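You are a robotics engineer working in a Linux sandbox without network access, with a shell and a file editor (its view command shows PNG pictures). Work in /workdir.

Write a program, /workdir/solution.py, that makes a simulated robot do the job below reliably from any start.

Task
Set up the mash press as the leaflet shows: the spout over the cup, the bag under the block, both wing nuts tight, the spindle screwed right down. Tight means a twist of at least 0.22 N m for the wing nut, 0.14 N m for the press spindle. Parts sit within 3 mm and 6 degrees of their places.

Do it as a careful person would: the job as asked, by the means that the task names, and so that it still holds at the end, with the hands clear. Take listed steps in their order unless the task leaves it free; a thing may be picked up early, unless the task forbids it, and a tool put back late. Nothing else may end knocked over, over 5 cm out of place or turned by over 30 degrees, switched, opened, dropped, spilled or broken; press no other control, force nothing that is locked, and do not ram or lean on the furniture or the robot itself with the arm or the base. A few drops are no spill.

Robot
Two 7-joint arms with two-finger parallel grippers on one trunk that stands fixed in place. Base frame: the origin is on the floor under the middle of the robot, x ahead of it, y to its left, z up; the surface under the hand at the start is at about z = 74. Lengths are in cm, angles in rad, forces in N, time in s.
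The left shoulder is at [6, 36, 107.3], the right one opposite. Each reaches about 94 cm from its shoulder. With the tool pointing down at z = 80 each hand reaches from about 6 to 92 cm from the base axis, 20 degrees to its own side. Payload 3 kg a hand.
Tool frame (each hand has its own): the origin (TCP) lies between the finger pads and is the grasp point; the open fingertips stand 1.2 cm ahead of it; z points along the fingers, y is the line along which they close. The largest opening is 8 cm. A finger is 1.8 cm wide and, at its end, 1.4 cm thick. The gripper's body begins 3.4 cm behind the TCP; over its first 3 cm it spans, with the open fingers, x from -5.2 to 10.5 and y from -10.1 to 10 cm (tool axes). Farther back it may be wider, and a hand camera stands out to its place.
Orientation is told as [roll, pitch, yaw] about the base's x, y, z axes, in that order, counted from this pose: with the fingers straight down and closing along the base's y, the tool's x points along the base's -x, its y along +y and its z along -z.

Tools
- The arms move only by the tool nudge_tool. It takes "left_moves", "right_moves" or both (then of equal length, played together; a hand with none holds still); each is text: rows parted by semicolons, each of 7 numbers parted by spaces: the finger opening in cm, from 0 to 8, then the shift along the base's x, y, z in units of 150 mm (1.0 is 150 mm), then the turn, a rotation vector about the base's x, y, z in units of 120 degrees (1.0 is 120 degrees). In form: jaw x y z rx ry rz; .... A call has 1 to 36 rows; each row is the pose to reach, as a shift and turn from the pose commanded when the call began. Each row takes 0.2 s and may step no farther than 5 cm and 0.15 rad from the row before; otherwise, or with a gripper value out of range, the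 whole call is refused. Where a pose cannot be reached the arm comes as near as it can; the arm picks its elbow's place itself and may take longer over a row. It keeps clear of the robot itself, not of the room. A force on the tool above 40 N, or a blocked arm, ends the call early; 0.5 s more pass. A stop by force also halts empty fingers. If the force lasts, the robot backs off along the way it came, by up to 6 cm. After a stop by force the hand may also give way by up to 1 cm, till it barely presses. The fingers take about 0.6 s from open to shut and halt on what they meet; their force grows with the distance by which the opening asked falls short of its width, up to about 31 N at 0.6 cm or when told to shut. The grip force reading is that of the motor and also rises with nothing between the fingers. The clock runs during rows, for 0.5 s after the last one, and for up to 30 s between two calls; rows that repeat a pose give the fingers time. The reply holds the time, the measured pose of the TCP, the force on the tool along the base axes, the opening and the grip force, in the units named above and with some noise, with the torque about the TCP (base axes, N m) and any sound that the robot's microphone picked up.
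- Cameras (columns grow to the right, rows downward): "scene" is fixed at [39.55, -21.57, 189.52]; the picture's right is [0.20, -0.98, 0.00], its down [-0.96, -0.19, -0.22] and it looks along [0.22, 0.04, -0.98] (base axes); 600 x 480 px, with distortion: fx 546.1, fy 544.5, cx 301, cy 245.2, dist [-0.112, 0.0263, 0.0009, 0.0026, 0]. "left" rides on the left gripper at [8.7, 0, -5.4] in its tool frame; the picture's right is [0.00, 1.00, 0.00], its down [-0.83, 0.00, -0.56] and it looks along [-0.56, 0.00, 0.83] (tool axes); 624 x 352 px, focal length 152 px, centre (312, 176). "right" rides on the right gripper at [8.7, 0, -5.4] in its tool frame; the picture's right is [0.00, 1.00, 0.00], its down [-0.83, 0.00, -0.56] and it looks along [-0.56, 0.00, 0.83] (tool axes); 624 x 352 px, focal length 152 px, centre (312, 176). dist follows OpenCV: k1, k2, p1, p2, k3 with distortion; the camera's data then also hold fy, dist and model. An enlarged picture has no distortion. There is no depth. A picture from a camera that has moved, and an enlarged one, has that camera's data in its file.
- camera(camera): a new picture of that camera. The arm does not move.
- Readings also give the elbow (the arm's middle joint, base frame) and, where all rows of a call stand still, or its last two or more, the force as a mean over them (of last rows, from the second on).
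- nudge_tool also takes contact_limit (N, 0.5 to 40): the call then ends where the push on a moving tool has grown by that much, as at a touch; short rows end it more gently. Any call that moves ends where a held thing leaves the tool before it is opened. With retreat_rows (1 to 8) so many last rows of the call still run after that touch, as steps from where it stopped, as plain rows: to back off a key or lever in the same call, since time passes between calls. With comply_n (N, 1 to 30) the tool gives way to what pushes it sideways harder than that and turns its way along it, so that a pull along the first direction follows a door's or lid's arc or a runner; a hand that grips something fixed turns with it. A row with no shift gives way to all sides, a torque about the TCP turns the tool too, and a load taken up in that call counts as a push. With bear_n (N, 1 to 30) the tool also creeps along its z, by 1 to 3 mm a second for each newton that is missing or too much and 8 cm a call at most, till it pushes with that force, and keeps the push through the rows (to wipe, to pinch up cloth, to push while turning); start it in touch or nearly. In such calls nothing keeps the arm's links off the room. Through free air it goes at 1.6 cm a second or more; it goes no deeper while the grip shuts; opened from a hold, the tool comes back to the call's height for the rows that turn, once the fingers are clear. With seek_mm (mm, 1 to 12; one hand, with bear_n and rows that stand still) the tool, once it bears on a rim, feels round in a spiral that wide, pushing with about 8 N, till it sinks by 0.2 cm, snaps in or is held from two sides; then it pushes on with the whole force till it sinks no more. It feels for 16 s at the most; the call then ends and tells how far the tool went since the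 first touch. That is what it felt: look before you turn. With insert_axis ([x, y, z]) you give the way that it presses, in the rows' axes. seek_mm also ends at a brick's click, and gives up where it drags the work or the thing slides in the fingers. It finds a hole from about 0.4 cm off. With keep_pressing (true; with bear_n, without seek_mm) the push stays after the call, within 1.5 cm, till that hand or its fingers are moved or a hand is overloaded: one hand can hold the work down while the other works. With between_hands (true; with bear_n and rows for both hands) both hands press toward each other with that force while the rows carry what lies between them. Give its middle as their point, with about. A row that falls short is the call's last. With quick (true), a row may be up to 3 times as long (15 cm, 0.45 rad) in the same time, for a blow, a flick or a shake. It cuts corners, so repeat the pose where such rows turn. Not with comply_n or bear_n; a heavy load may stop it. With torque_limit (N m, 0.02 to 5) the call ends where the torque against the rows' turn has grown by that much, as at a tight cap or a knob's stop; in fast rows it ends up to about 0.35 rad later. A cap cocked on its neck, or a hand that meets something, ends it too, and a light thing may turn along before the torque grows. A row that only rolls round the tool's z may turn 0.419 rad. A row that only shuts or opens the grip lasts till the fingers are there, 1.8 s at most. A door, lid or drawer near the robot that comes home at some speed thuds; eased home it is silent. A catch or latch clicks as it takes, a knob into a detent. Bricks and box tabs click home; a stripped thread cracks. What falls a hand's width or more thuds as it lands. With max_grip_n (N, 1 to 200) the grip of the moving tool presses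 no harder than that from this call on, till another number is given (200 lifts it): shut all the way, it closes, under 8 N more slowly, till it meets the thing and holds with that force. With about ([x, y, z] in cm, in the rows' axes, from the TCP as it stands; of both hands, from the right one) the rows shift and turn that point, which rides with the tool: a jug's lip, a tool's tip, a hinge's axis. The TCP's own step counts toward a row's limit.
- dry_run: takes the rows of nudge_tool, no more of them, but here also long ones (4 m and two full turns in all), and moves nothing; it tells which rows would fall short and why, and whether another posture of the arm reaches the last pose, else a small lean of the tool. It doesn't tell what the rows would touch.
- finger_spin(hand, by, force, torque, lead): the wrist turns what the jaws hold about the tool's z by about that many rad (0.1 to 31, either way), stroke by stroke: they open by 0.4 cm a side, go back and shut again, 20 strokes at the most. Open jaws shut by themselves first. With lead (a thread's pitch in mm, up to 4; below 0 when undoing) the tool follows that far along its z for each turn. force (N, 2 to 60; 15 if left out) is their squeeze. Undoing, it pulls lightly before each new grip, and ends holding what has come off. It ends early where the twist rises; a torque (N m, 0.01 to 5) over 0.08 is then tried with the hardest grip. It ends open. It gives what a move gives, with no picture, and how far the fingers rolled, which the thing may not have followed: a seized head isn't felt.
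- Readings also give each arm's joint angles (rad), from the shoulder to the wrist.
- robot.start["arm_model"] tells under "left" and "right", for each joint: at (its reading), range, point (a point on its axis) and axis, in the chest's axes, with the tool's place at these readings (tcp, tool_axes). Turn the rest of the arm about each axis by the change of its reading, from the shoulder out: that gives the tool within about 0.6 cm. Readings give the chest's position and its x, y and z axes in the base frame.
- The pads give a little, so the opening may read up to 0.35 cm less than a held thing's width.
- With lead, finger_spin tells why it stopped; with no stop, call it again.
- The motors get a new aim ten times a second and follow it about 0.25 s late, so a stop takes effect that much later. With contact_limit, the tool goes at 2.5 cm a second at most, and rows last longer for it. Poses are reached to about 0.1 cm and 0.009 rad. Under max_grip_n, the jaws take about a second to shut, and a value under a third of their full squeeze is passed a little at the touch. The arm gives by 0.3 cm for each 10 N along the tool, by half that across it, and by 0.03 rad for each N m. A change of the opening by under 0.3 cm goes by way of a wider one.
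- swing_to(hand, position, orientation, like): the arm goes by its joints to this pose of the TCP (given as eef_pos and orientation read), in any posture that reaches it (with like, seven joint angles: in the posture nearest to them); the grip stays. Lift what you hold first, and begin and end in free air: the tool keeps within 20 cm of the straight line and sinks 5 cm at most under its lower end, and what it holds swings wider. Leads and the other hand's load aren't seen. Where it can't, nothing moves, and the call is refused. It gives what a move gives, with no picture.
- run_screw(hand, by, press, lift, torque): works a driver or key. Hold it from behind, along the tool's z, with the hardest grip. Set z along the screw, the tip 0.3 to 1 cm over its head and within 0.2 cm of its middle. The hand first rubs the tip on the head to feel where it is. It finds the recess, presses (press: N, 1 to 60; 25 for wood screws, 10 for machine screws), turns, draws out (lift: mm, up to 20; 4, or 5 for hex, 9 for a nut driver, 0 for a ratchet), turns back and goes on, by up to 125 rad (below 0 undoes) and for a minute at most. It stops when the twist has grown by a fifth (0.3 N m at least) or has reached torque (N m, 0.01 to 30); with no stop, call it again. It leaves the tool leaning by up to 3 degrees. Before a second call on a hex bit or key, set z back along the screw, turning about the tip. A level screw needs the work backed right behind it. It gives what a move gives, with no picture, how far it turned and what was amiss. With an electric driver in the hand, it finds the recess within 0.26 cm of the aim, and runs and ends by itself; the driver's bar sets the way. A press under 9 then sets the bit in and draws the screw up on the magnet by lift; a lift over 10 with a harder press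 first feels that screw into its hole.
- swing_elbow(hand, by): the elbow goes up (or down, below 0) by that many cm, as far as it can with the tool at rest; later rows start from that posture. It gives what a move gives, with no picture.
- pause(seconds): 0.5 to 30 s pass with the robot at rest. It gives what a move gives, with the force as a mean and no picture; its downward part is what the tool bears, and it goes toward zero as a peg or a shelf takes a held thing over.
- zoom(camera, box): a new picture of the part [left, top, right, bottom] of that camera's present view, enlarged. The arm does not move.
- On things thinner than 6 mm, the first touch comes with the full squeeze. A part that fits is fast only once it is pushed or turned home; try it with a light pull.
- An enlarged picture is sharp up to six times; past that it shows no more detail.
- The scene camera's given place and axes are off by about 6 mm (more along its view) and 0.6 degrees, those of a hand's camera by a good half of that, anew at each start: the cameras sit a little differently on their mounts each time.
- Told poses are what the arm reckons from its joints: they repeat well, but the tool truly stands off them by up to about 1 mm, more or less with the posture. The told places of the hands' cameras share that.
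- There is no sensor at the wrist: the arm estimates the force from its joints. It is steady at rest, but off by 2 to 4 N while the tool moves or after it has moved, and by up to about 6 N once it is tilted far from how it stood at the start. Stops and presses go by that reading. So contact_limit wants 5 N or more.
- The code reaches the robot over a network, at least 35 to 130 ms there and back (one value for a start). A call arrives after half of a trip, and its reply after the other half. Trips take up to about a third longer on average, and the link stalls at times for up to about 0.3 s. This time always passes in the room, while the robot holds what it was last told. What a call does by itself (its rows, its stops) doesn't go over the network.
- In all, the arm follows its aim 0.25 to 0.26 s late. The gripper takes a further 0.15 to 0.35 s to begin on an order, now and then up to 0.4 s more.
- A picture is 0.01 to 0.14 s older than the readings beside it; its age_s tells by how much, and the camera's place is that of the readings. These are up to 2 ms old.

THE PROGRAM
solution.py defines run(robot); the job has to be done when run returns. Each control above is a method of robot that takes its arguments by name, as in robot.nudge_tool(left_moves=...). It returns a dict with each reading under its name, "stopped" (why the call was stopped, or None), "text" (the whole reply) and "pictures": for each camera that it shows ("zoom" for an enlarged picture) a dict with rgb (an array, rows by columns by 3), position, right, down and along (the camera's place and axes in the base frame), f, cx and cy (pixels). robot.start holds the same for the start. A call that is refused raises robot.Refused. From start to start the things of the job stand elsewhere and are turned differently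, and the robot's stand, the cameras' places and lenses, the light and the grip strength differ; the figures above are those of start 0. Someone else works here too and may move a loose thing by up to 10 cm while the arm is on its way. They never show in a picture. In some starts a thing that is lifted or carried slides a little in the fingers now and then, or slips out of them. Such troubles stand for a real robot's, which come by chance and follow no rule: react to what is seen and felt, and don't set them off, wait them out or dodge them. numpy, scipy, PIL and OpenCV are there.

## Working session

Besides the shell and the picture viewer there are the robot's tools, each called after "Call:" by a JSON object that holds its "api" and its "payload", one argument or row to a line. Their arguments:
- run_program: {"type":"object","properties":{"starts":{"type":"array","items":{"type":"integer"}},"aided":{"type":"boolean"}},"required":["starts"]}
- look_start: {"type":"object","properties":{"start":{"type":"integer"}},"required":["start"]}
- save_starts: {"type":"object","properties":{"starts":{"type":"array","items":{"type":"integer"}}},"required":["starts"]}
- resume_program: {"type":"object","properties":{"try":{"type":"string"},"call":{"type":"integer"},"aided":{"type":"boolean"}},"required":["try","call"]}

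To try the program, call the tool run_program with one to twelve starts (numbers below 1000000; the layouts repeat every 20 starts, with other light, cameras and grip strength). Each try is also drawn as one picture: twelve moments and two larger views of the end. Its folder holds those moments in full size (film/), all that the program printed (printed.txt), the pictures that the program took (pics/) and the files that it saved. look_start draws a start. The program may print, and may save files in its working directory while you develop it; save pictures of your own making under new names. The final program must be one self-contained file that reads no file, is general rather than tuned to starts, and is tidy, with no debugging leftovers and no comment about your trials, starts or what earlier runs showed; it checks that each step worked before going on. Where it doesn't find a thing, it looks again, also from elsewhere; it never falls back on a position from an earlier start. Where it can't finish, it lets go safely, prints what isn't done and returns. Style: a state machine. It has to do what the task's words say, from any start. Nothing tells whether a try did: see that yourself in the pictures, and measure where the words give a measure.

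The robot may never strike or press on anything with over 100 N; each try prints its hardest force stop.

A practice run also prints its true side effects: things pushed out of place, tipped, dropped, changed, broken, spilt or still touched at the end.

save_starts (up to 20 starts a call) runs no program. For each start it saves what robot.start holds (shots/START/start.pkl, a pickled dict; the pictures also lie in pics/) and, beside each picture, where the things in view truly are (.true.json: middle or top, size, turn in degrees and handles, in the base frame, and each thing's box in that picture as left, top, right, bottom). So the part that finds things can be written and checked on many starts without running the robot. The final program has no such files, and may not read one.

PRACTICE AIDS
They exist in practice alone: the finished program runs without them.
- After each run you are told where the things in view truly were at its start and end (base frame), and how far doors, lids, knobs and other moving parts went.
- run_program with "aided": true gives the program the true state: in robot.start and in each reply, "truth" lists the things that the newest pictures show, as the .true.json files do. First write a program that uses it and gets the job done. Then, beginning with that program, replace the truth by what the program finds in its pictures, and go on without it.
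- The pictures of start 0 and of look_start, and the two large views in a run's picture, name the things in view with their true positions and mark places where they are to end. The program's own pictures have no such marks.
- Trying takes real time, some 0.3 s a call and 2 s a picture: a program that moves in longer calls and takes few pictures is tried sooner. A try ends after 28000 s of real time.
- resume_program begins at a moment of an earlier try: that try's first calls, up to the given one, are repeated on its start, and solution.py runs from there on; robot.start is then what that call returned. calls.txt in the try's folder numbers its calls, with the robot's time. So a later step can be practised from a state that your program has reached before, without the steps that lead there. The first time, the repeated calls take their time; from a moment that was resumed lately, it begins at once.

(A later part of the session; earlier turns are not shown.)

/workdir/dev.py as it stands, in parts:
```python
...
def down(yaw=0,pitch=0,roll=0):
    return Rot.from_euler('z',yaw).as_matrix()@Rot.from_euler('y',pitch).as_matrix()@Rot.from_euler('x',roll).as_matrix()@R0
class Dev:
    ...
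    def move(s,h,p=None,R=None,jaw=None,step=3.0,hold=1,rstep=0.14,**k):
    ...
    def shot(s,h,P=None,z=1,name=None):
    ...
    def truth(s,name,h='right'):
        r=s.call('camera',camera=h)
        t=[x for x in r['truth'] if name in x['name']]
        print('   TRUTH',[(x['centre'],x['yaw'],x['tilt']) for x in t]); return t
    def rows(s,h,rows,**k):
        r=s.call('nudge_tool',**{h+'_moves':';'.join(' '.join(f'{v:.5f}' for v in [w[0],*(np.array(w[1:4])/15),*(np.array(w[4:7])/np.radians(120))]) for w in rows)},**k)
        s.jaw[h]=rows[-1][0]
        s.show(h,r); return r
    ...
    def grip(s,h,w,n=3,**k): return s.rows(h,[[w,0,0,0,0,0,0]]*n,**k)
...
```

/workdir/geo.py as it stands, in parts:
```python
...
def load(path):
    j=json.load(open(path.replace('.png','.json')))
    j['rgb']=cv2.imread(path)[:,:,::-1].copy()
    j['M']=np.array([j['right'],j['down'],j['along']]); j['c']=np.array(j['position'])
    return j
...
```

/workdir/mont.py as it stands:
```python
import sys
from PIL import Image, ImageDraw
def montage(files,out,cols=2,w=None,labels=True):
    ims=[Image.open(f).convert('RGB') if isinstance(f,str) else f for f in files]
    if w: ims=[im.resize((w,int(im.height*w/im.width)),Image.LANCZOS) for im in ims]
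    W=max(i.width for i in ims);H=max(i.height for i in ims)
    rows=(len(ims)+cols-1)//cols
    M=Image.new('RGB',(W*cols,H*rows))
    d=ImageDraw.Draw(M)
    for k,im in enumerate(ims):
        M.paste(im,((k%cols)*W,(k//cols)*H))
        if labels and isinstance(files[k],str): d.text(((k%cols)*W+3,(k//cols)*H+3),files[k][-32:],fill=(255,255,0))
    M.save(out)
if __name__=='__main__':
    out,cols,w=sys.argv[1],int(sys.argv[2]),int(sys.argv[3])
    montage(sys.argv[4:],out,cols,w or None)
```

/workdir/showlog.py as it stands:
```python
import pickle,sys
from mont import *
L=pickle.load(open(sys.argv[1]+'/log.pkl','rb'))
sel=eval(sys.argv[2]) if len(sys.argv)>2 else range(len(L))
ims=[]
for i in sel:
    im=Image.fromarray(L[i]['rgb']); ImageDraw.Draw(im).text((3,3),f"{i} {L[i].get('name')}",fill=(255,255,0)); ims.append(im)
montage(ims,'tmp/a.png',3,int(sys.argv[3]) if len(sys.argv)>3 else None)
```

View /workdir/tmp/a.png

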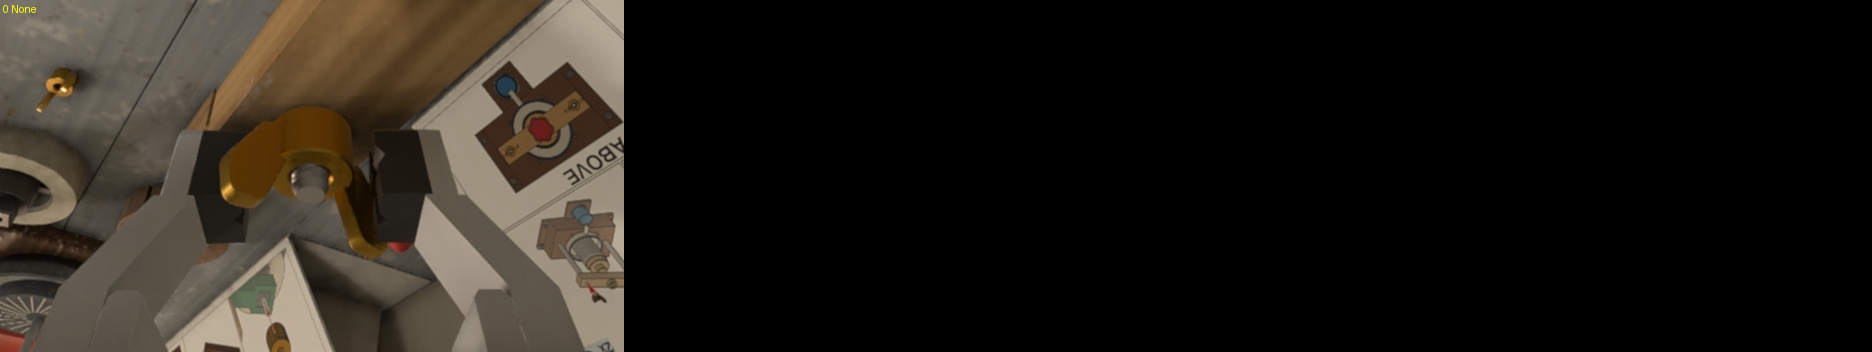

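```bash
cd /workdir
python3 -c "
import pickle
s=pickle.load(open('shots/0/start.pkl','rb'))
for h in ('left','right'):
    print(h,{k:v for k,v in s['arm_model'][h].items() if k!='joints'} if isinstance(s['arm_model'][h],dict) else '')
    print(s['arm_model'][h])
print([k for k in s])
"
cat > solution.py <<'EOF'
import sys; sys.path.insert(0,'/workdir')
from dev import *
def run(robot):
    d=Dev(robot); H='right'
    d.last=robot.pause(seconds=0.5)
    d.grip(H,6,1); d.move(H,[72.1,-21.9,100],None); d.move(H,[72.1,-21.9,100],down(1.2))
    N=[64.7,-44.8]; y=np.radians(72)
    d.move(H,[*N,100],down(y),jaw=4); d.move(H,[*N,77],down(y)); d.move(H,[*N,75.6],down(y),step=0.3)
    d.grip(H,0,1,max_grip_n=200); d.move(H,[*N,99],down(y))
    S=np.array([72.13,-6.33])
    d.move(H,[*S,99],down(np.pi-0.01),step=4); d.move(H,[*S,96],down(np.pi-0.01),step=0.5); d.truth('nut')
    d.move(H,[*S,93.8],down(np.pi-0.01),step=0.25,contact_limit=6); d.truth('nut')
    for i in range(16):
        r=d.rows(H,[[0,0,0,-0.0625*k/9,0,0,-np.pi*k/9] for k in range(1,10)],torque_limit=0.5,**({'bear_n':5} if i==0 else {}))
        if r['stopped']: break
        r=d.rows(H,[[5.5,0,0,0,0,0,0]]+[[5.5,0,0,0,0,0,np.pi*k/8] for k in range(1,9)]+[[0,0,0,0,0,0,np.pi]])
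    d.truth('nut')
    for i in range(3):
        r=d.rows(H,[[0,0,0,0,0,0,-0.06]]*4)
    d.truth('nut')
    d.grip(H,6,1); d.move(H,[*S,103],None); d.move(H,[75,-35,100],down(np.pi/2))
    d.move(H,[78,-42,92],down(np.pi/2)); d.shot(H,[92.8,-42,75.5],3)
    d.move(H,[80,-42,88],down(0,-0.3)); d.shot(H,[92.8,-42,75.5],3)
EOF
```

```text
left {'at': [0.38572, -0.00559, 0.11729, 1.80519, 0.0007, 1.34216, 0.50405], 'range': [[-2.86234, 2.86234], [-1.72788, 1.72788], [-2.86234, 2.86234], [0.10472, 3.03687], [-2.86234, 2.86234], [-0.57596, 3.12414], [-3.64774, 2.07694]], 'point': [[6.0, 36.0, 0.0], [6.0, 36.0, 0.0], [5.83, 36.07, 31.6], [13.06, 32.09, 31.65], [47.47, 13.16, 30.97], [47.47, 13.16, 30.97], [55.18, 8.92, 20.27]], 'axis': [[0.0, 0.0, -1.0], [0.3762, 0.9266, 0.0], [0.0052, -0.0021, -1.0], [0.482, 0.8762, 0.0007], [-0.8534, 0.4693, 0.2268], [0.4818, 0.8763, 0.0], [0.0001, -0.0001, 1.0]], 'slides': [False, False, False, False, False, False, False], 'tcp': [55.18, 8.92, 10.27], 'tool_axes': [[-1.0, -0.0013, 0.0001], [-0.0013, 1.0, 0.0001], [-0.0001, 0.0001, -1.0]]}
{'at': [0.38572, -0.00559, 0.11729, 1.80519, 0.0007, 1.34216, 0.50405], 'range': [[-2.86234, 2.86234], [-1.72788, 1.72788], [-2.86234, 2.86234], [0.10472, 3.03687], [-2.86234, 2.86234], [-0.57596, 3.12414], [-3.64774, 2.07694]], 'point': [[6.0, 36.0, 0.0], [6.0, 36.0, 0.0], [5.83, 36.07, 31.6], [13.06, 32.09, 31.65], [47.47, 13.16, 30.97], [47.47, 13.16, 30.97], [55.18, 8.92, 20.27]], 'axis': [[0.0, 0.0, -1.0], [0.3762, 0.9266, 0.0], [0.0052, -0.0021, -1.0], [0.482, 0.8762, 0.0007], [-0.8534, 0.4693, 0.2268], [0.4818, 0.8763, 0.0], [0.0001, -0.0001, 1.0]], 'slides': [False, False, False, False, False, False, False], 'tcp': [55.18, 8.92, 10.27], 'tool_axes': [[-1.0, -0.0013, 0.0001], [-0.0013, 1.0, 0.0001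], [-0.0001, 0.0001, -1.0]]}
right {'at': [-0.05411, -0.61977, -0.04835, 2.38778, -0.02775, 1.37183, -0.08779], 'range': [[-2.86234, 2.86234], [-1.72788, 1.72788], [-2.86234, 2.86234], [0.10472, 3.03687], [-2.86234, 2.86234], [-0.57596, 3.12414], [-3.64774, 2.07694]], 'point': [[6.0, -36.0, 0.0], [6.0, -36.0, 0.0], [-12.33, -35.01, 25.72], [-5.65, -35.77, 30.51], [33.45, -39.45, 31.05], [33.45, -39.45, 31.05], [42.23, -40.21, 20.36]], 'axis': [[0.0, 0.0, 1.0], [0.054, 0.9985, 0.0], [-0.5801, 0.0314, 0.814], [0.0933, 0.9952, 0.0281], [0.9767, -0.086, -0.1964], [0.0879, 0.9961, 0.001], [0.0014, 0.0008, -1.0]], 'slides': [False, False, False, False, False, False, False], 'tcp': [42.24, -40.2, 10.36], 'tool_axes': [[-1.0, 0.0003, -0.0014], [0.0003, 1.0, 0.0008], [0.0014, 0.0008, -1.0]]}
{'at': [-0.05411, -0.61977, -0.04835, 2.38778, -0.02775, 1.37183, -0.08779], 'range': [[-2.86234, 2.86234], [-1.72788, 1.72788], [-2.86234, 2.86234], [0.10472, 3.03687], [-2.86234, 2.86234], [-0.57596, 3.12414], [-3.64774, 2.07694]], 'point': [[6.0, -36.0, 0.0], [6.0, -36.0, 0.0], [-12.33, -35.01, 25.72], [-5.65, -35.77, 30.51], [33.45, -39.45, 31.05], [33.45, -39.45, 31.05], [42.23, -40.21, 20.36]], 'axis': [[0.0, 0.0, 1.0], [0.054, 0.9985, 0.0], [-0.5801, 0.0314, 0.814], [0.0933, 0.9952, 0.0281], [0.9767, -0.086, -0.1964], [0.0879, 0.9961, 0.001], [0.0014, 0.0008, -1.0]], 'slides': [False, False, False, False, False, False, False], 'tcp': [42.24, -40.2, 10.36], 'tool_axes': [[-1.0, 0.0003, -0.0014], [0.0003, 1.0, 0.0008], [0.0014, 0.0008, -1.0]]}
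['stopped', 'text', 'time', 'left_eef_pos', 'left_orientation', 'left_ft_force', 'left_ft_torque', 'left_gripper_width', 'left_grasp_force', 'left_joint angles', 'left_elbow', 'right_eef_pos', 'right_orientation', 'right_ft_force', 'right_ft_torque', 'right_gripper_width', 'right_grasp_force', 'right_joint angles', 'right_elbow', 'chest position', 'chest axes', 'pictures', 'arm_model']
```

Call:
{"api": "resume_program", "payload": {
  "try": "015_start0",
  "call": 200,
  "aided": true
}}

```text
start 0: the program ran to its end; ended at 512 s after 51 calls; force stops 0; side effects: none; picture: runs/016_start0/film.png
truly, at the start (base frame, cm): drip cup middle [55.3, -14.2, 75.8], turned -124.0 degrees; drip pan middle [48.5, 3.6, 75.0], turned -102.0 degrees; perforated barrel middle [73.6, 9.4, 77.3], turned -120.0 degrees; cassava mash bag middle [86.4, 17.8, 76.6], turned -116.0 degrees; pressing block middle [80.3, -33.4, 75.8], turned -52.0 degrees; cross beam middle [56.5, -31.0, 75.4], turned -66.0 degrees; wing nut middle [69.5, -30.9, 75.2], turned -88.0 degrees; wing nut middle [64.6, -44.7, 75.2], turned 72.0 degrees; press spindle middle [92.8, -42.0, 75.5], turned 46.0 degrees
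truly, at the end (base frame, cm): drip cup middle [46.6, -10.7, 75.8], turned -129.0 degrees; drip pan middle [70.3, -13.9, 79.5], turned -91.0 degrees; perforated barrel middle [72.0, -13.8, 82.2], turned -120.0 degrees; pressing block middle [72.0, -13.8, 86.4], turned -11.0 degrees; cross beam middle [72.0, -13.9, 91.4], turned -90.0 degrees; wing nut middle [72.1, -21.8, 93.2], turned 31.0 degrees; wing nut middle [72.1, -6.2, 93.2], turned 70.0 degrees; press spindle middle [92.8, -42.0, 75.5], turned 46.0 degrees; spindle holder middle [78.1, -43.5, 75.8], turned -90.0 degrees; cracked millstone middle [79.1, -57.5, 76.5], turned -90.0 degrees; new millstone middle [64.6, -57.5, 76.5], turned -80.0 degrees; leaflet middle [99.4, -14.0, 87.3], turned -90.0 degrees; thumb nut middle [58.1, -67.5, 74.8], turned 90.0 degrees; leaflet middle [99.4, -76.0, 87.3], turned -90.0 degrees
, -6.36, 93.48] o=[0.004, 0.003, -0.009] F=[-0.2, 0.3, -0.3] T=[0.02, 0.04, -0.15] w=1.77 g=30.9 stop=None []
right t=481.0 p=[72.2, -6.35, 93.43] o=[-0.002, 0.0, 3.133] F=[2.0, 2.3, -1.4] T=[-0.06, 0.11, -0.06] w=1.77 g=30.8 stop=None []
right t=483.4 p=[72.11, -6.35, 93.4] o=[0.0, 0.0, -0.007] F=[0.1, 1.1, -0.2] T=[-0.05, -0.05, -0.03] w=1.77 g=30.7 stop=None []
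right t=487.6 p=[72.12, -6.34, 93.38] o=[0.0, 0.002, 3.14] F=[0.5, -0.6, -1.3] T=[0.06, 0.25, 0.03] w=1.77 g=31.2 stop=None []
right t=490.0 p=[72.2, -6.35, 93.31] o=[0.002, -0.002, -0.01] F=[-1.2, 1.0, -0.2] T=[-0.23, -0.13, -0.02] w=1.77 g=31.6 stop=None []
right t=494.4 p=[72.15, -6.34, 93.32] o=[-0.002, 0.005, 3.131] F=[0.5, 2.0, -0.9] T=[0.16, 0.06, -0.05] w=1.77 g=31.2 stop=None []
right t=496.6 p=[72.15, -6.37, 93.29] o=[0.005, 0.002, 0.747] F=[-0.7, 2.1, -0.5] T=[-0.04, -0.03, 0.06] w=1.83 g=30.8 stop=stopped in row 9 (right hand): the torque grew by the amount asked; the commanded pose is now the measured one ['stopped in row 9 (right hand): the torque grew by the amount asked; the commanded pose is now the measured one']
   TRUTH [([72.1, -21.8, 93.2], 31.0, 0), ([72.1, -6.2, 93.2], 70.0, 0)]
right t=498.1 p=[72.15, -6.37, 93.29] o=[0.005, 0.0, 0.688] F=[-1.0, 0.9, -0.9] T=[-0.06, 0.02, 0.17] w=1.83 g=31.4 stop=None []
right t=499.5 p=[72.15, -6.36, 93.29] o=[0.003, 0.0, 0.627] F=[0.3, 0.1, -0.8] T=[-0.05, 0.05, 0.01] w=1.8 g=31.1 stop=None []
right t=500.9 p=[72.16, -6.35, 93.29] o=[0.003, 0.0, 0.571] F=[0.2, 1.3, 0.5] T=[-0.09, -0.01, 0.23] w=1.8 g=31.2 stop=None []
   TRUTH [([72.1, -21.8, 93.2], 31.0, 0), ([72.1, -6.2, 93.2], 70.0, 0)]
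right t=502.7 p=[72.17, -6.38, 93.29] o=[0.004, 0.0, 0.564] F=[0.4, 0.8, -0.9] T=[-0.16, 0.09, -0.09] w=6.03 g=0.1 stop=None []
right t=504.3 rt=1.8 p=[ 72.11  -6.35 103.07] err=[-0.02 -0.02  0.07] rerr=[0. 0. 0.] F=[0.3, 0.3, -0.7] T=[-0.07, -0.04, -0.08] w=6.03 g=0.0 stop=None pics=[]
right t=507.2 rt=2.8 p=[ 74.96 -34.97  99.89] err=[-0.04  0.03 -0.11] rerr=[ 0.002  0.004 -0.005] F=[-0.7, 0.5, -1.8] T=[0.06, 0.11, -0.07] w=6.03 g=0.0 stop=None pics=[]
right t=508.8 rt=1.3 p=[ 77.97 -42.    92.01] err=[-0.03  0.    0.01] rerr=[-0.007 -0.003  0.003] F=[-1.6, 1.5, -0.3] T=[-0.17, -0.11, -0.13] w=6.03 g=0.1 stop=None pics=[]
zoom (352, 624, 3) 456.4 rt=0.9
right t=512.1 rt=3.3 p=[ 80.11 -41.95  88.09] err=[0.11 0.05 0.09] rerr=[ 0.    -0.004  0.   ] F=[0.6, -0.2, 0.2] T=[0.04, 0.32, -0.08] w=6.03 g=0.0 stop=None pics=[]
zoom (352, 624, 3) 456.4 rt=1.0
```

```bash
cd /workdir; sed -n 8,16p runs/016_start0/printed.txt | cut -c1-220; python3 showlog.py runs/016_start0 "[0,1]"; cat meas.py | head -60
```

```text
right t=408.5 rt=3.2 p=[ 64.66 -44.81  99.08] err=[-0.04 -0.01  0.08] rerr=[ 0.002 -0.001 -0.001] F=[-0.4, 0.2, -1.3] T=[-0.04, 0.06, -0.05] w=1.8 g=31.4 stop=None pics=[]
right t=412.1 rt=5.2 p=[72.18 -6.3  98.97] err=[ 0.05  0.03 -0.03] rerr=[0.002 0.002 0.001] F=[-0.3, 0.2, -1.3] T=[0.0, 0.05, 0.04] w=1.8 g=31.1 stop=None pics=[]
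right t=414.1 rt=2.6 p=[72.09 -6.37 96.03] err=[-0.04 -0.04  0.03] rerr=[ 0.002  0.002 -0.001] F=[0.3, 0.4, -0.4] T=[-0.03, 0.21, 0.17] w=1.8 g=31.1 stop=None pics=[]
   TRUTH [([72.1, -21.8, 93.2], 31.0, 0), ([72.2, -6.2, 95.7], 180.0, 0)]
right t=416.2 rt=3.0 p=[72.09 -6.34 95.01] err=[-0.04 -0.01  1.21] rerr=[ 0.002 -0.    -0.001] F=[-1.2, 0.0, -1.2] T=[-0.03, 0.1, -0.25] w=1.8 g=31.1 stop=stopped in row 7 (right hand): the force on the tool changed by a
   TRUTH [([72.1, -21.8, 93.2], 31.0, 0), ([72.2, -6.1, 94.8], 180.0, 0)]
right t=419.1 p=[72.23, -6.36, 94.28] o=[0.002, 0.0, -0.009] F=[0.1, 1.7, 4.1] T=[-0.13, 0.07, 0.02] w=1.8 g=31.1 stop=None []
right t=423.5 p=[72.17, -6.33, 94.0] o=[0.002, 0.005, 3.138] F=[0.8, 0.2, 0.5] T=[0.14, 0.23, -0.05] w=1.8 g=31.5 stop=None []
right t=425.9 p=[72.11, -6.34, 93.94] o=[0.003, 0.0, -0.01] F=[-0.1, 0.3, -0.7] T=[-0.09, 0.11, -0.04] w=1.8 g=31.3 stop=None []
import pickle,sys
import numpy as np, cv2
from scipy.optimize import least_squares
from scipy.spatial.transform import Rotation as Rot
from scipy.ndimage import map_coordinates
from mont import *
L=pickle.load(open('runs/006_start0/log.pkl','rb'))
X={'left':np.r_[-0.047,-0.2186,0.263,0.0049,-0.0064,0.0045],'right':np.r_[0.18,0.12,0.0,0.0042,0.0047,-0.0056]}
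def cam(i):
    l=L[i];x=X[l['hand']]
    M=np.array([l['right'],l['down'],l['along']]); c=np.array(l['position'])
    u,_,vt=np.linalg.svd(M); M=u@vt
    return c+x[:3]@M, Rot.from_rotvec(x[3:6]).as_matrix()@M, l['f']
def proj(i,P):
    l=L[i];c,M,f=cam(i); v=(P-c)@M.T
    return np.stack([l['cx']+f*v[...,0]/v[...,2],l['cy']+f*v[...,1]/v[...,2]],-1)-0.5
def ray(i,u,v):
    l=L[i];c,M,f=cam(i); d=np.array([(u+.5-l['cx'])/f,(v+.5-l['cy'])/f,1])@M; return c,d/np.linalg.norm(d)
def hit(i,u,v,z):
    c,d=ray(i,u,v); return c+d*(z-c[2])/d[2]
def tri(*obs):
    A=np.zeros((3,3));b=np.zeros(3)
    for o in obs:
        c,d=ray(*o);P=np.eye(3)-np.outer(d,d);A+=P;b+=P@c
    return np.round(np.linalg.solve(A,b),2)
def circ(x,y,z,r,a0=0,a1=2*np.pi,n=60):
    a=np.linspace(a0,a1,n); return np.stack([x+r*np.cos(a),y+r*np.sin(a),z+0*a],-1)
def near(i,x,y,z,r,w=1.3,far=False):
    c=cam(i)[0]; a=np.arctan2(c[1]-y,c[0]-x)+np.pi*far; return circ(x,y,z,r,a-w,a+w,30)
def line(a,b,n=30): return np.linspace(np.array(a,float),np.array(b,float),n)
def sides(i,x,y,z0,z1,r0,r1=None):
    r1=r1 or r0
    c=cam(i)[0]; a=np.arctan2(c[1]-y,c[0]-x); D=np.hypot(c[0]-x,c[1]-y)
    k=(r1-r0)/(z1-z0); rc=r0+k*(c[2]-z0)
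    if rc>=D: return []
    w=np.arccos(rc/D)
    return [line([x+r0*np.cos(a+s*w),y+r0*np.sin(a+s*w),z0],[x+r1*np.cos(a+s*w),y+r1*np.sin(a+s*w),z1],20) for s in(1,-1)]
def fit(views,model,p0,free=None,ranges=(8,5,3,2,2),out='tmp/a.png',scale=2,crop=True):
    names=list(p0); free=free or names; p=dict(p0)
    sh={i:np.zeros(2) for i in views}
    ims={i:cv2.GaussianBlur(np.log(L[i]['rgb'].astype(np.float32)+15),(0,0),0.8) for i in views}
    for rg in ranges:
        T={}
        for i in views:
            uv=[];nn=[]
            for cvv in model(i,**p):
                q=proj(i,cvv)+sh[i]; t=np.gradient(q,axis=0); t/=np.linalg.norm(t,axis=1)[:,None]+1e-9
                uv.append(q);nn.append(t[:,::-1]*[1,-1])
            uv=np.concatenate(uv);nn=np.concatenate(nn)
            s=np.arange(-rg-.5,rg+.51,.25); Q=uv[:,None]+nn[:,None]*s[None,:,None]
            pr=np.stack([map_coordinates(ims[i][...,k],[Q[...,1],Q[...,0]],order=3,mode='nearest') for k in range(3)],-1)
            g=np.linalg.norm(pr[:,4:]-pr[:,:-4],axis=-1); k=g.argmax(1); w=np.minimum(g.max(1)/0.08,1)*(k>0)*(k<g.shape[1]-1)
            T[i]=(uv+nn*s[2:-2][k][:,None],nn,w)
        def res(v):
            q=dict(p,**dict(zip(free,v))); R=[]
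            for k,i in enumerate(views):
                s=v[len(free)+2*k:len(free)+2*k+2]
                uv=np.concatenate([proj(i,c) for c in model(i,**q)])+s
                if len(uv)!=len(T[i][0]): return np.ones(nres)*100
                R.append(((uv-T[i][0])*T[i][1]).sum(1)*T[i][2]); R.append(np.tile(s*0.5,8))
```

View /workdir/tmp/a.png

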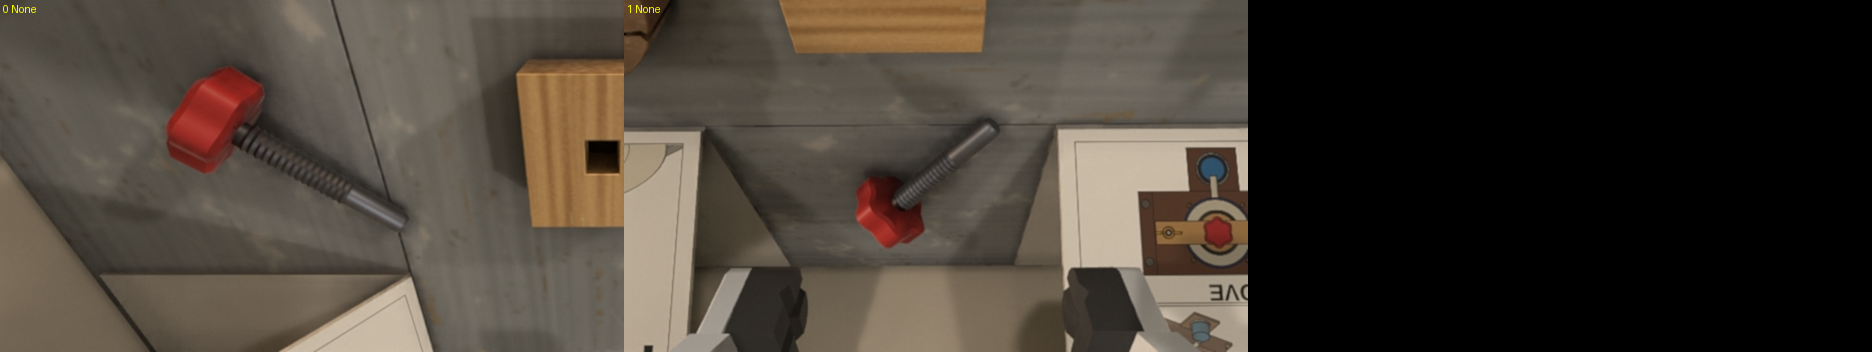

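```bash
cd /workdir; cat > lay.py <<'EOF'
import json,glob,sys
def truth(k):
    T={}
    for cam in ('scene','left','right'):
        for t in json.load(open(f'/workdir/shots/{k}/pics/000_{cam}.true.json'))['things']:
            T[(t['name'],tuple(t['centre']))]=t
    return list(T.values())
if __name__=='__main__':
  for k in range(20):
    T=truth(k)
    s=' '.join(f"{t['name'].split()[-1][:4]}({t['centre'][0]:.0f},{t['centre'][1]:.0f}"+(f",{t['yaw']:.0f})" if t['name'].split()[-1] in('spindle','beam','pan','nut') else ')') for t in sorted(T,key=lambda t:t['name'].split()[-1]))
    print(k,s)
EOF
python3 lay.py; python3 mont.py tmp/a.png 5 380 $(for k in $(seq 0 19); do echo shots/$k/pics/000_scene.png; done)
```

```text
0 bag(86,18) barr(74,9) beam(56,-31,-66) bloc(80,-33) cup(55,-14) nut(70,-31,-88) nut(65,-45,72) pan(48,4,-102) spin(93,-42,46)
1 bag(76,6) barr(77,-4) beam(45,-40,20) bloc(70,-39) cup(54,-7) nut(50,-27,-40) nut(50,-50,173) pan(57,10,88) spin(85,-49,81)
2 bag(75,3) barr(79,-8) beam(47,-42,126) bloc(71,-37) cup(50,-12) nut(53,-28,-92) nut(62,-39,-110) pan(60,6,89) spin(83,-49,-161)
3 bag(81,14) barr(82,4) beam(48,-30,62) bloc(81,-33) cup(53,-7) hold(78,-44) mill(65,-58) nut(59,-24,89) nut(68,-30,23) pan(53,8,-137) spin(63,-44,-157)
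4 bag(76,13) barr(66,9) beam(43,-40,-147) bloc(78,-39) cup(58,-11) nut(59,-42,-149) nut(78,-32,-112) pan(41,3,-111) spin(90,-48,171)
5 bag(56,-3) barr(69,2) beam(49,-40,154) bloc(73,-39) cup(52,-12) nut(63,-40,-146) nut(62,-51,-37) pan(61,17,175) spin(90,-50,30)
6 bag(79,8) barr(82,-4) beam(53,-24,-58) bloc(84,-24) cup(59,-7) nut(68,-33,-113) nut(54,-39,85) pan(63,9,-164) spin(81,-36,97)
7 bag(81,9) barr(84,-1) beam(56,-28,-27) bloc(84,-24) cup(54,1) mill(65,-58) nut(71,-34,154) nut(50,-43,164) nut(58,-68,90) pan(58,16,60) spin(71,-45,23)
8 bag(79,11) barr(84,-1) beam(52,-28,121) bloc(84,-32) cup(51,-7) nut(65,-30,0) nut(63,-34,172) pan(62,12,169) spin(71,-40,-134)
9 bag(79,10) barr(78,-11) beam(44,-32,27) bloc(74,-38) cup(55,-9) nut(63,-36,-135) nut(61,-46,-162) pan(63,8,-146) spin(84,-47,-4)
10 bag(83,9) barr(67,3) beam(54,-42,21) bloc(83,-32) cup(54,-15) nut(70,-32,100) nut(68,-41,-94) pan(62,20,100) spin(78,-48,109)
11 bag(67,4) barr(79,-12) beam(48,-30,-78) bloc(79,-37) cup(54,-6) nut(69,-39,87) nut(56,-44,-13) pan(51,14,-28) spin(84,-48,109)
12 bag(69,22) barr(80,12) beam(43,-26,61) bloc(83,-30) cup(57,-8) nut(69,-38,166) nut(68,-45,5) pan(61,7,-24) spin(94,-45,-174)
13 bag(73,18) barr(83,7) beam(45,-26,166) bloc(84,-23) cup(59,-5) nut(65,-32,77) nut(58,-38,13) pan(55,12,43) spin(80,-33,56)
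14 bag(78,25) barr(83,13) beam(53,-25,-117) bloc(86,-25) cup(65,1) nut(74,-26,-163) nut(64,-33,101) pan(68,12,78) spin(87,-41,-125)
15 bag(84,8) barr(79,-17) beam(40,-45,127) bloc(76,-39) cup(49,-10) hold(73,-48) mill(60,-62) nut(49,-31,-153) nut(64,-42,173) nut(53,-72,90) pan(61,9,27) spin(84,-48,-7)
16 bag(73,25) barr(72,7) beam(56,-36,-76) bloc(78,-34) cup(45,-12) nut(54,-18,-121) nut(64,-37,53) pan(55,16,22) spin(89,-42,-34)
17 bag(73,0) barr(79,-14) beam(45,-28,130) bloc(78,-38) cup(47,-11) mill(60,-62) nut(59,-42,-126) nut(63,-52,148) pan(54,6,82) spin(81,-50,177)
18 bag(88,16) barr(76,7) beam(52,-12,-56) bloc(81,-30) cup(58,3) hold(78,-44) mill(65,-58) nut(62,-35,-154) nut(59,-41,-94) nut(58,-68,90) pan(61,18,33) spin(94,-42,-43)
19 bag(74,19) barr(82,-27) beam(60,-40,-92) bloc(76,-39) cup(55,-3) nut(67,-35,82) nut(70,-49,-92) pan(52,14,-94) spin(84,-46,21)
```

View /workdir/tmp/a.png

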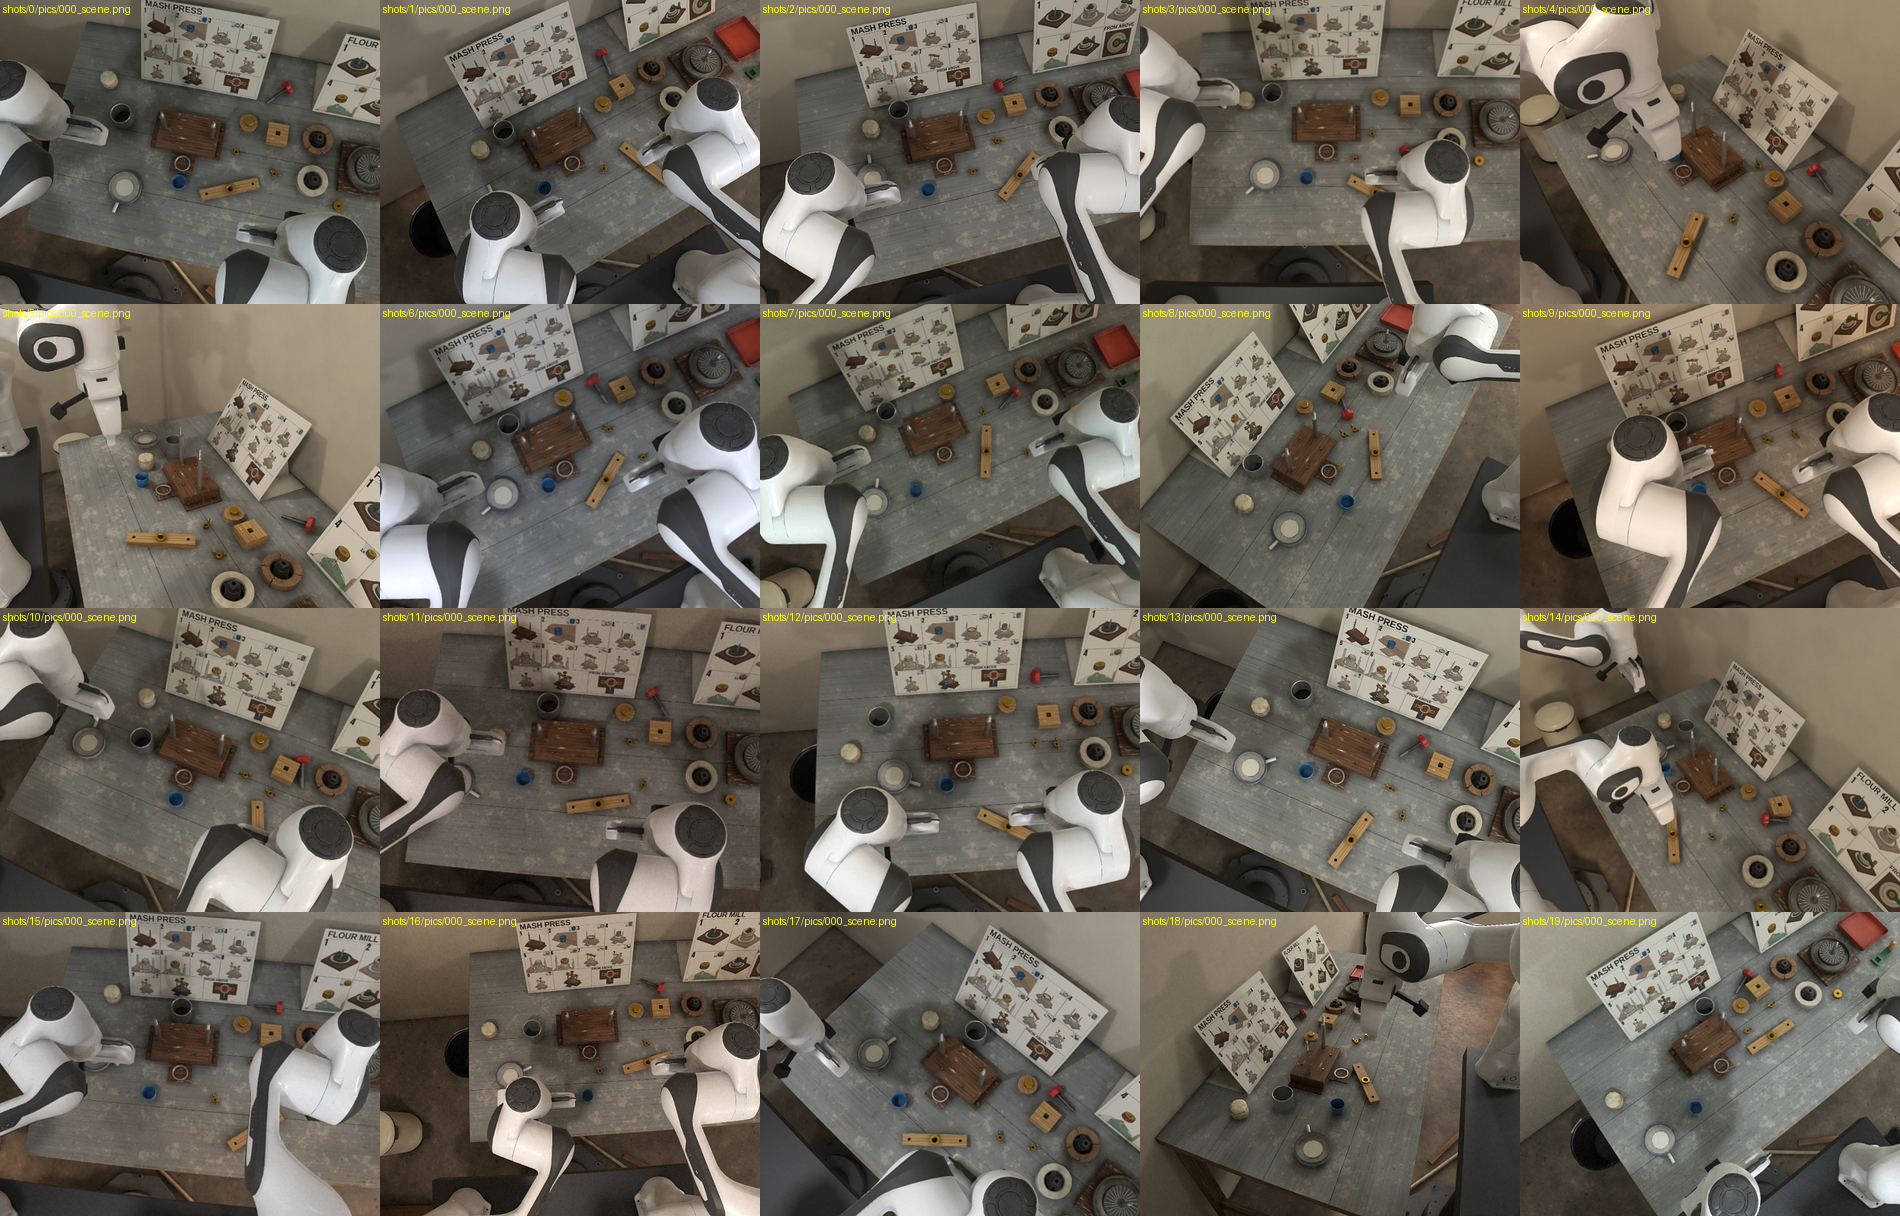

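```bash
cd /workdir; cat > solution.py <<'EOF'
import sys; sys.path.insert(0,'/workdir')
from dev import *
def run(robot):
    d=Dev(robot); H='right'
    d.last=robot.pause(seconds=0.5)
    d.move(H,[75,-42,95],down(1.5)); 
    R=down(np.pi-0.17,0.55)
    d.move(H,[78,-42,92],R,jaw=4)
    P=np.array([90.9,-40.3,75.65])
    d.move(H,P-8*R[:,2],R); d.shot(H,P,2)
    d.move(H,P-2*R[:,2],R); d.move(H,P,R,step=0.4,contact_limit=8)
    d.grip(H,0,1); d.shot(H,None,1); d.truth('press spindle')
    d.move(H,P+[-2,0,8],R); d.truth('press spindle')
    d.move(H,[54,-35,84],R); d.truth('press spindle')
    d.move(H,[54,-35,77],R); d.move(H,[54,-35,75.4],R,step=0.3,contact_limit=6)
    d.grip(H,4,1); d.move(H,[54,-35,90],R); t=d.truth('press spindle')[0]
    a=np.radians(t['yaw']+90); u=np.array([np.cos(a),np.sin(a),0])
    K=np.array(t['centre'])-4.1*u*0.985+[0,0,0.7]
    d.move(H,[60,-35,95],down(1.5))
    R=down(a-np.pi,0.75); print(K)
    d.move(H,K-9*R[:,2],R,jaw=7); d.shot(H,K,2)
    d.move(H,K-2*R[:,2],R); d.move(H,K,R,step=0.4,contact_limit=8)
    d.grip(H,0,1); d.shot(H,None,1); d.truth('press spindle')
    d.move(H,K+[0,0,12],R); d.truth('press spindle')
    d.move(H,[60,-25,106],down(0,0.75-np.radians(80))); d.shot(H,None,1);d.truth('press spindle')
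    d.move(H,[72.1,-14,104],None); d.shot(H,None,1); d.shot(H,[72.1,-14,94],3);d.truth('press spindle')
EOF
```

```text
(no output)
```

Call:
{"api": "resume_program", "payload": {
  "try": "016_start0",
  "call": 251,
  "aided": true
}}

```text
start 0: the program ran to its end; ended at 556 s after 36 calls; force stops 0; side effects: mp spindle is still touched; picture: runs/017_start0/film.png
truly, at the start (base frame, cm): drip cup middle [55.3, -14.2, 75.8], turned -124.0 degrees; drip pan middle [48.5, 3.6, 75.0], turned -102.0 degrees; perforated barrel middle [73.6, 9.4, 77.3], turned -120.0 degrees; cassava mash bag middle [86.4, 17.8, 76.6], turned -116.0 degrees; pressing block middle [80.3, -33.4, 75.8], turned -52.0 degrees; cross beam middle [56.5, -31.0, 75.4], turned -66.0 degrees; wing nut middle [69.5, -30.9, 75.2], turned -88.0 degrees; wing nut middle [64.6, -44.7, 75.2], turned 72.0 degrees; press spindle middle [92.8, -42.0, 75.5], turned 46.0 degrees
truly, at the end (base frame, cm): drip cup middle [46.6, -10.7, 75.8], turned -129.0 degrees; drip pan middle [70.3, -13.9, 79.5], turned -91.0 degrees; perforated barrel middle [72.0, -13.8, 82.2], turned -120.0 degrees; pressing block middle [72.0, -13.8, 86.4], turned -11.0 degrees; cross beam middle [72.0, -13.9, 91.4], turned -90.0 degrees; wing nut middle [72.1, -21.8, 93.2], turned 31.0 degrees; wing nut middle [72.1, -6.2, 93.2], turned 70.0 degrees; press spindle middle [72.1, -13.7, 99.5], turned 90.0 degrees; leaflet middle [99.4, -14.0, 87.3], turned -90.0 degrees; spindle holder middle [78.1, -43.5, 75.8], turned -90.0 degrees
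 err=[ 0.04 -0.06 -0.05] rerr=[0.    0.001 0.002] F=[1.5, -1.3, -1.1] T=[0.06, 0.33, -0.05] w=1.33 g=30.8 stop=None pics=[]
   TRUTH [([57.0, -35.4, 83.9], 79.0, 79)]
right t=532.1 rt=1.9 p=[ 54.05 -35.03  78.07] err=[ 0.05 -0.03  1.07] rerr=[-0.002 -0.002  0.001] F=[1.0, 0.3, -2.3] T=[0.04, 0.2, -0.03] w=1.33 g=31.3 stop=None pics=[]
right t=533.3 rt=2.2 p=[ 54.07 -34.98  77.73] err=[0.07 0.02 2.33] rerr=[-0.001  0.004 -0.004] F=[0.8, 0.1, -2.6] T=[-0.07, 0.17, -0.08] w=1.33 g=31.1 stop=None pics=[]
right t=534.5 p=[54.07, -34.98, 77.73] o=[0.002, 0.546, 2.969] F=[0.5, -1.0, -0.4] T=[0.1, 0.08, 0.0] w=4.03 g=0.1 stop=None []
right t=536.3 rt=1.5 p=[ 53.97 -34.97  89.98] err=[-0.03  0.03 -0.02] rerr=[ 0.001  0.004 -0.003] F=[0.7, -0.7, -1.2] T=[0.16, 0.12, 0.15] w=4.03 g=0.0 stop=None pics=[]
   TRUTH [([56.8, -35.6, 75.5], 79.0, 80)]
right t=539.6 rt=3.1 p=[ 60.02 -35.02  95.  ] err=[ 0.02 -0.02  0.  ] rerr=[-0.002 -0.002  0.003] F=[-0.4, 1.4, -1.4] T=[-0.13, -0.03, -0.08] w=4.03 g=0.1 stop=None pics=[]
[ 60.76430138 -36.37058213  76.2       ]
right t=543.0 rt=3.8 p=[ 66.74 -37.56  82.84] err=[-0.05 -0.02  0.05] rerr=[-0.001  0.    -0.001] F=[-0.9, 1.5, 0.0] T=[-0.13, 0.08, 0.11] w=7.02 g=0.1 stop=None pics=[]
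zoom (352, 624, 3) 304.3 rt=1.4
right t=544.5 rt=1.2 p=[ 62.13 -36.61  77.65] err=[ 0.03  0.02 -0.01] rerr=[-0. -0. -0.] F=[-0.4, 1.2, -1.2] T=[-0.15, 0.26, 0.29] w=7.02 g=0.1 stop=None pics=[]
right t=546.5 rt=2.9 p=[ 60.94 -36.71  76.46] err=[ 0.18 -0.34  0.26] rerr=[ 0.002 -0.007 -0.006] F=[0.2, 2.0, -0.8] T=[0.08, 0.05, 0.29] w=7.02 g=0.0 stop=None pics=[]
right t=548.2 p=[60.85, -36.69, 76.41] o=[0.007, 0.747, -0.196] F=[-0.3, 3.2, 2.3] T=[0.09, 0.09, 0.23] w=4.84 g=30.4 stop=None ['the right forearm leant on something, up to 21 N']
   TRUTH [([56.6, -35.6, 75.5], 78.0, 80)]
right t=550.0 rt=2.3 p=[ 60.71 -36.05  88.04] err=[-0.05  0.32 -0.16] rerr=[-0.001  0.004  0.012] F=[-1.7, 1.2, -2.7] T=[-0.04, 0.03, -0.01] w=4.84 g=30.7 stop=None pics=[]
   TRUTH [([56.5, -35.1, 87.2], 79.0, 80)]
right t=553.1 rt=5.1 p=[ 59.98 -25.   105.93] err=[-0.02  0.   -0.07] rerr=[ 0.007 -0.002  0.   ] F=[-1.2, -1.3, -2.1] T=[-0.06, -0.05, -0.18] w=4.84 g=30.8 stop=None pics=[]
   TRUTH [([60.1, -24.7, 101.5], 90.0, 1)]
right t=555.3 rt=2.5 p=[ 72.1  -13.99 103.95] err=[ 0.    0.01 -0.05] rerr=[ 0.     0.002 -0.001] F=[-0.3, -0.8, -1.7] T=[0.06, -0.05, -0.03] w=4.84 g=30.5 stop=None pics=[]
zoom (352, 624, 3) 456.4 rt=0.7
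   TRUTH [([72.1, -13.7, 99.5], 90.0, 1)]
```

```bash
cd /workdir; head -14 runs/017_start0/printed.txt | cut -c1-220; python3 showlog.py runs/017_start0 "[0,1,2,3,4,5,6]"
```

```text
right t=516.3 rt=3.7 p=[ 74.96 -42.06  94.96] err=[-0.04 -0.06 -0.04] rerr=[ 0.002  0.003 -0.001] F=[-0.7, 0.9, -0.7] T=[-0.04, 0.18, -0.23] w=6.03 g=0.0 stop=None pics=[]
right t=519.5 rt=2.9 p=[ 77.98 -41.95  91.99] err=[-0.02  0.05 -0.01] rerr=[ 0.006 -0.001  0.002] F=[-0.3, -0.2, -1.3] T=[-0.05, 0.04, 0.06] w=4.03 g=0.1 stop=None pics=[]
right t=521.3 rt=2.1 p=[ 86.81 -39.61  82.43] err=[ 0.03 -0.02 -0.04] rerr=[-0.002  0.     0.003] F=[0.8, -1.4, -0.8] T=[0.07, 0.12, 0.13] w=4.03 g=0.1 stop=None pics=[]
zoom (352, 624, 3) 304.3 rt=1.0
right t=522.6 rt=1.3 p=[ 89.83 -40.18  77.37] err=[-0.04 -0.06  0.01] rerr=[-0.001  0.    -0.003] F=[-0.6, -1.4, -2.1] T=[0.2, -0.13, 0.02] w=4.03 g=0.1 stop=None pics=[]
right t=524.6 rt=1.8 p=[ 90.96 -40.22  75.68] err=[0.06 0.08 0.03] rerr=[-0.002 -0.001 -0.006] F=[0.4, -0.9, -0.7] T=[0.02, 0.15, 0.09] w=4.03 g=0.1 stop=None pics=[]
right t=525.8 p=[90.95, -40.22, 75.67] o=[0.002, 0.551, 2.969] F=[0.7, 0.3, -0.6] T=[0.08, 0.2, -0.01] w=1.33 g=31.3 stop=None []
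   TRUTH [([93.9, -40.5, 75.6], 79.0, 79)]
right t=527.4 rt=2.2 p=[ 88.86 -40.27  83.69] err=[-0.04  0.03  0.04] rerr=[0.    0.001 0.002] F=[-1.2, -0.3, -2.2] T=[0.13, -0.11, 0.04] w=1.33 g=31.2 stop=None pics=[]
   TRUTH [([91.8, -40.5, 83.6], 79.0, 79)]
right t=530.7 rt=6.5 p=[ 54.04 -35.06  83.95] err=[ 0.04 -0.06 -0.05] rerr=[0.    0.001 0.002] F=[1.5, -1.3, -1.1] T=[0.06, 0.33, -0.05] w=1.33 g=30.8 stop=None pics=[]
   TRUTH [([57.0, -35.4, 83.9], 79.0, 79)]
right t=532.1 rt=1.9 p=[ 54.05 -35.03  78.07] err=[ 0.05 -0.03  1.07] rerr=[-0.002 -0.002  0.001] F=[1.0, 0.3, -2.3] T=[0.04, 0.2, -0.03] w=1.33 g=31.3 stop=None pics=[]
right t=533.3 rt=2.2 p=[ 54.07 -34.98  77.73] err=[0.07 0.02 2.33] rerr=[-0.001  0.004 -0.004] F=[0.8, 0.1, -2.6] T=[-0.07, 0.17, -0.08] w=1.33 g=31.1 stop=None pics=[]
```

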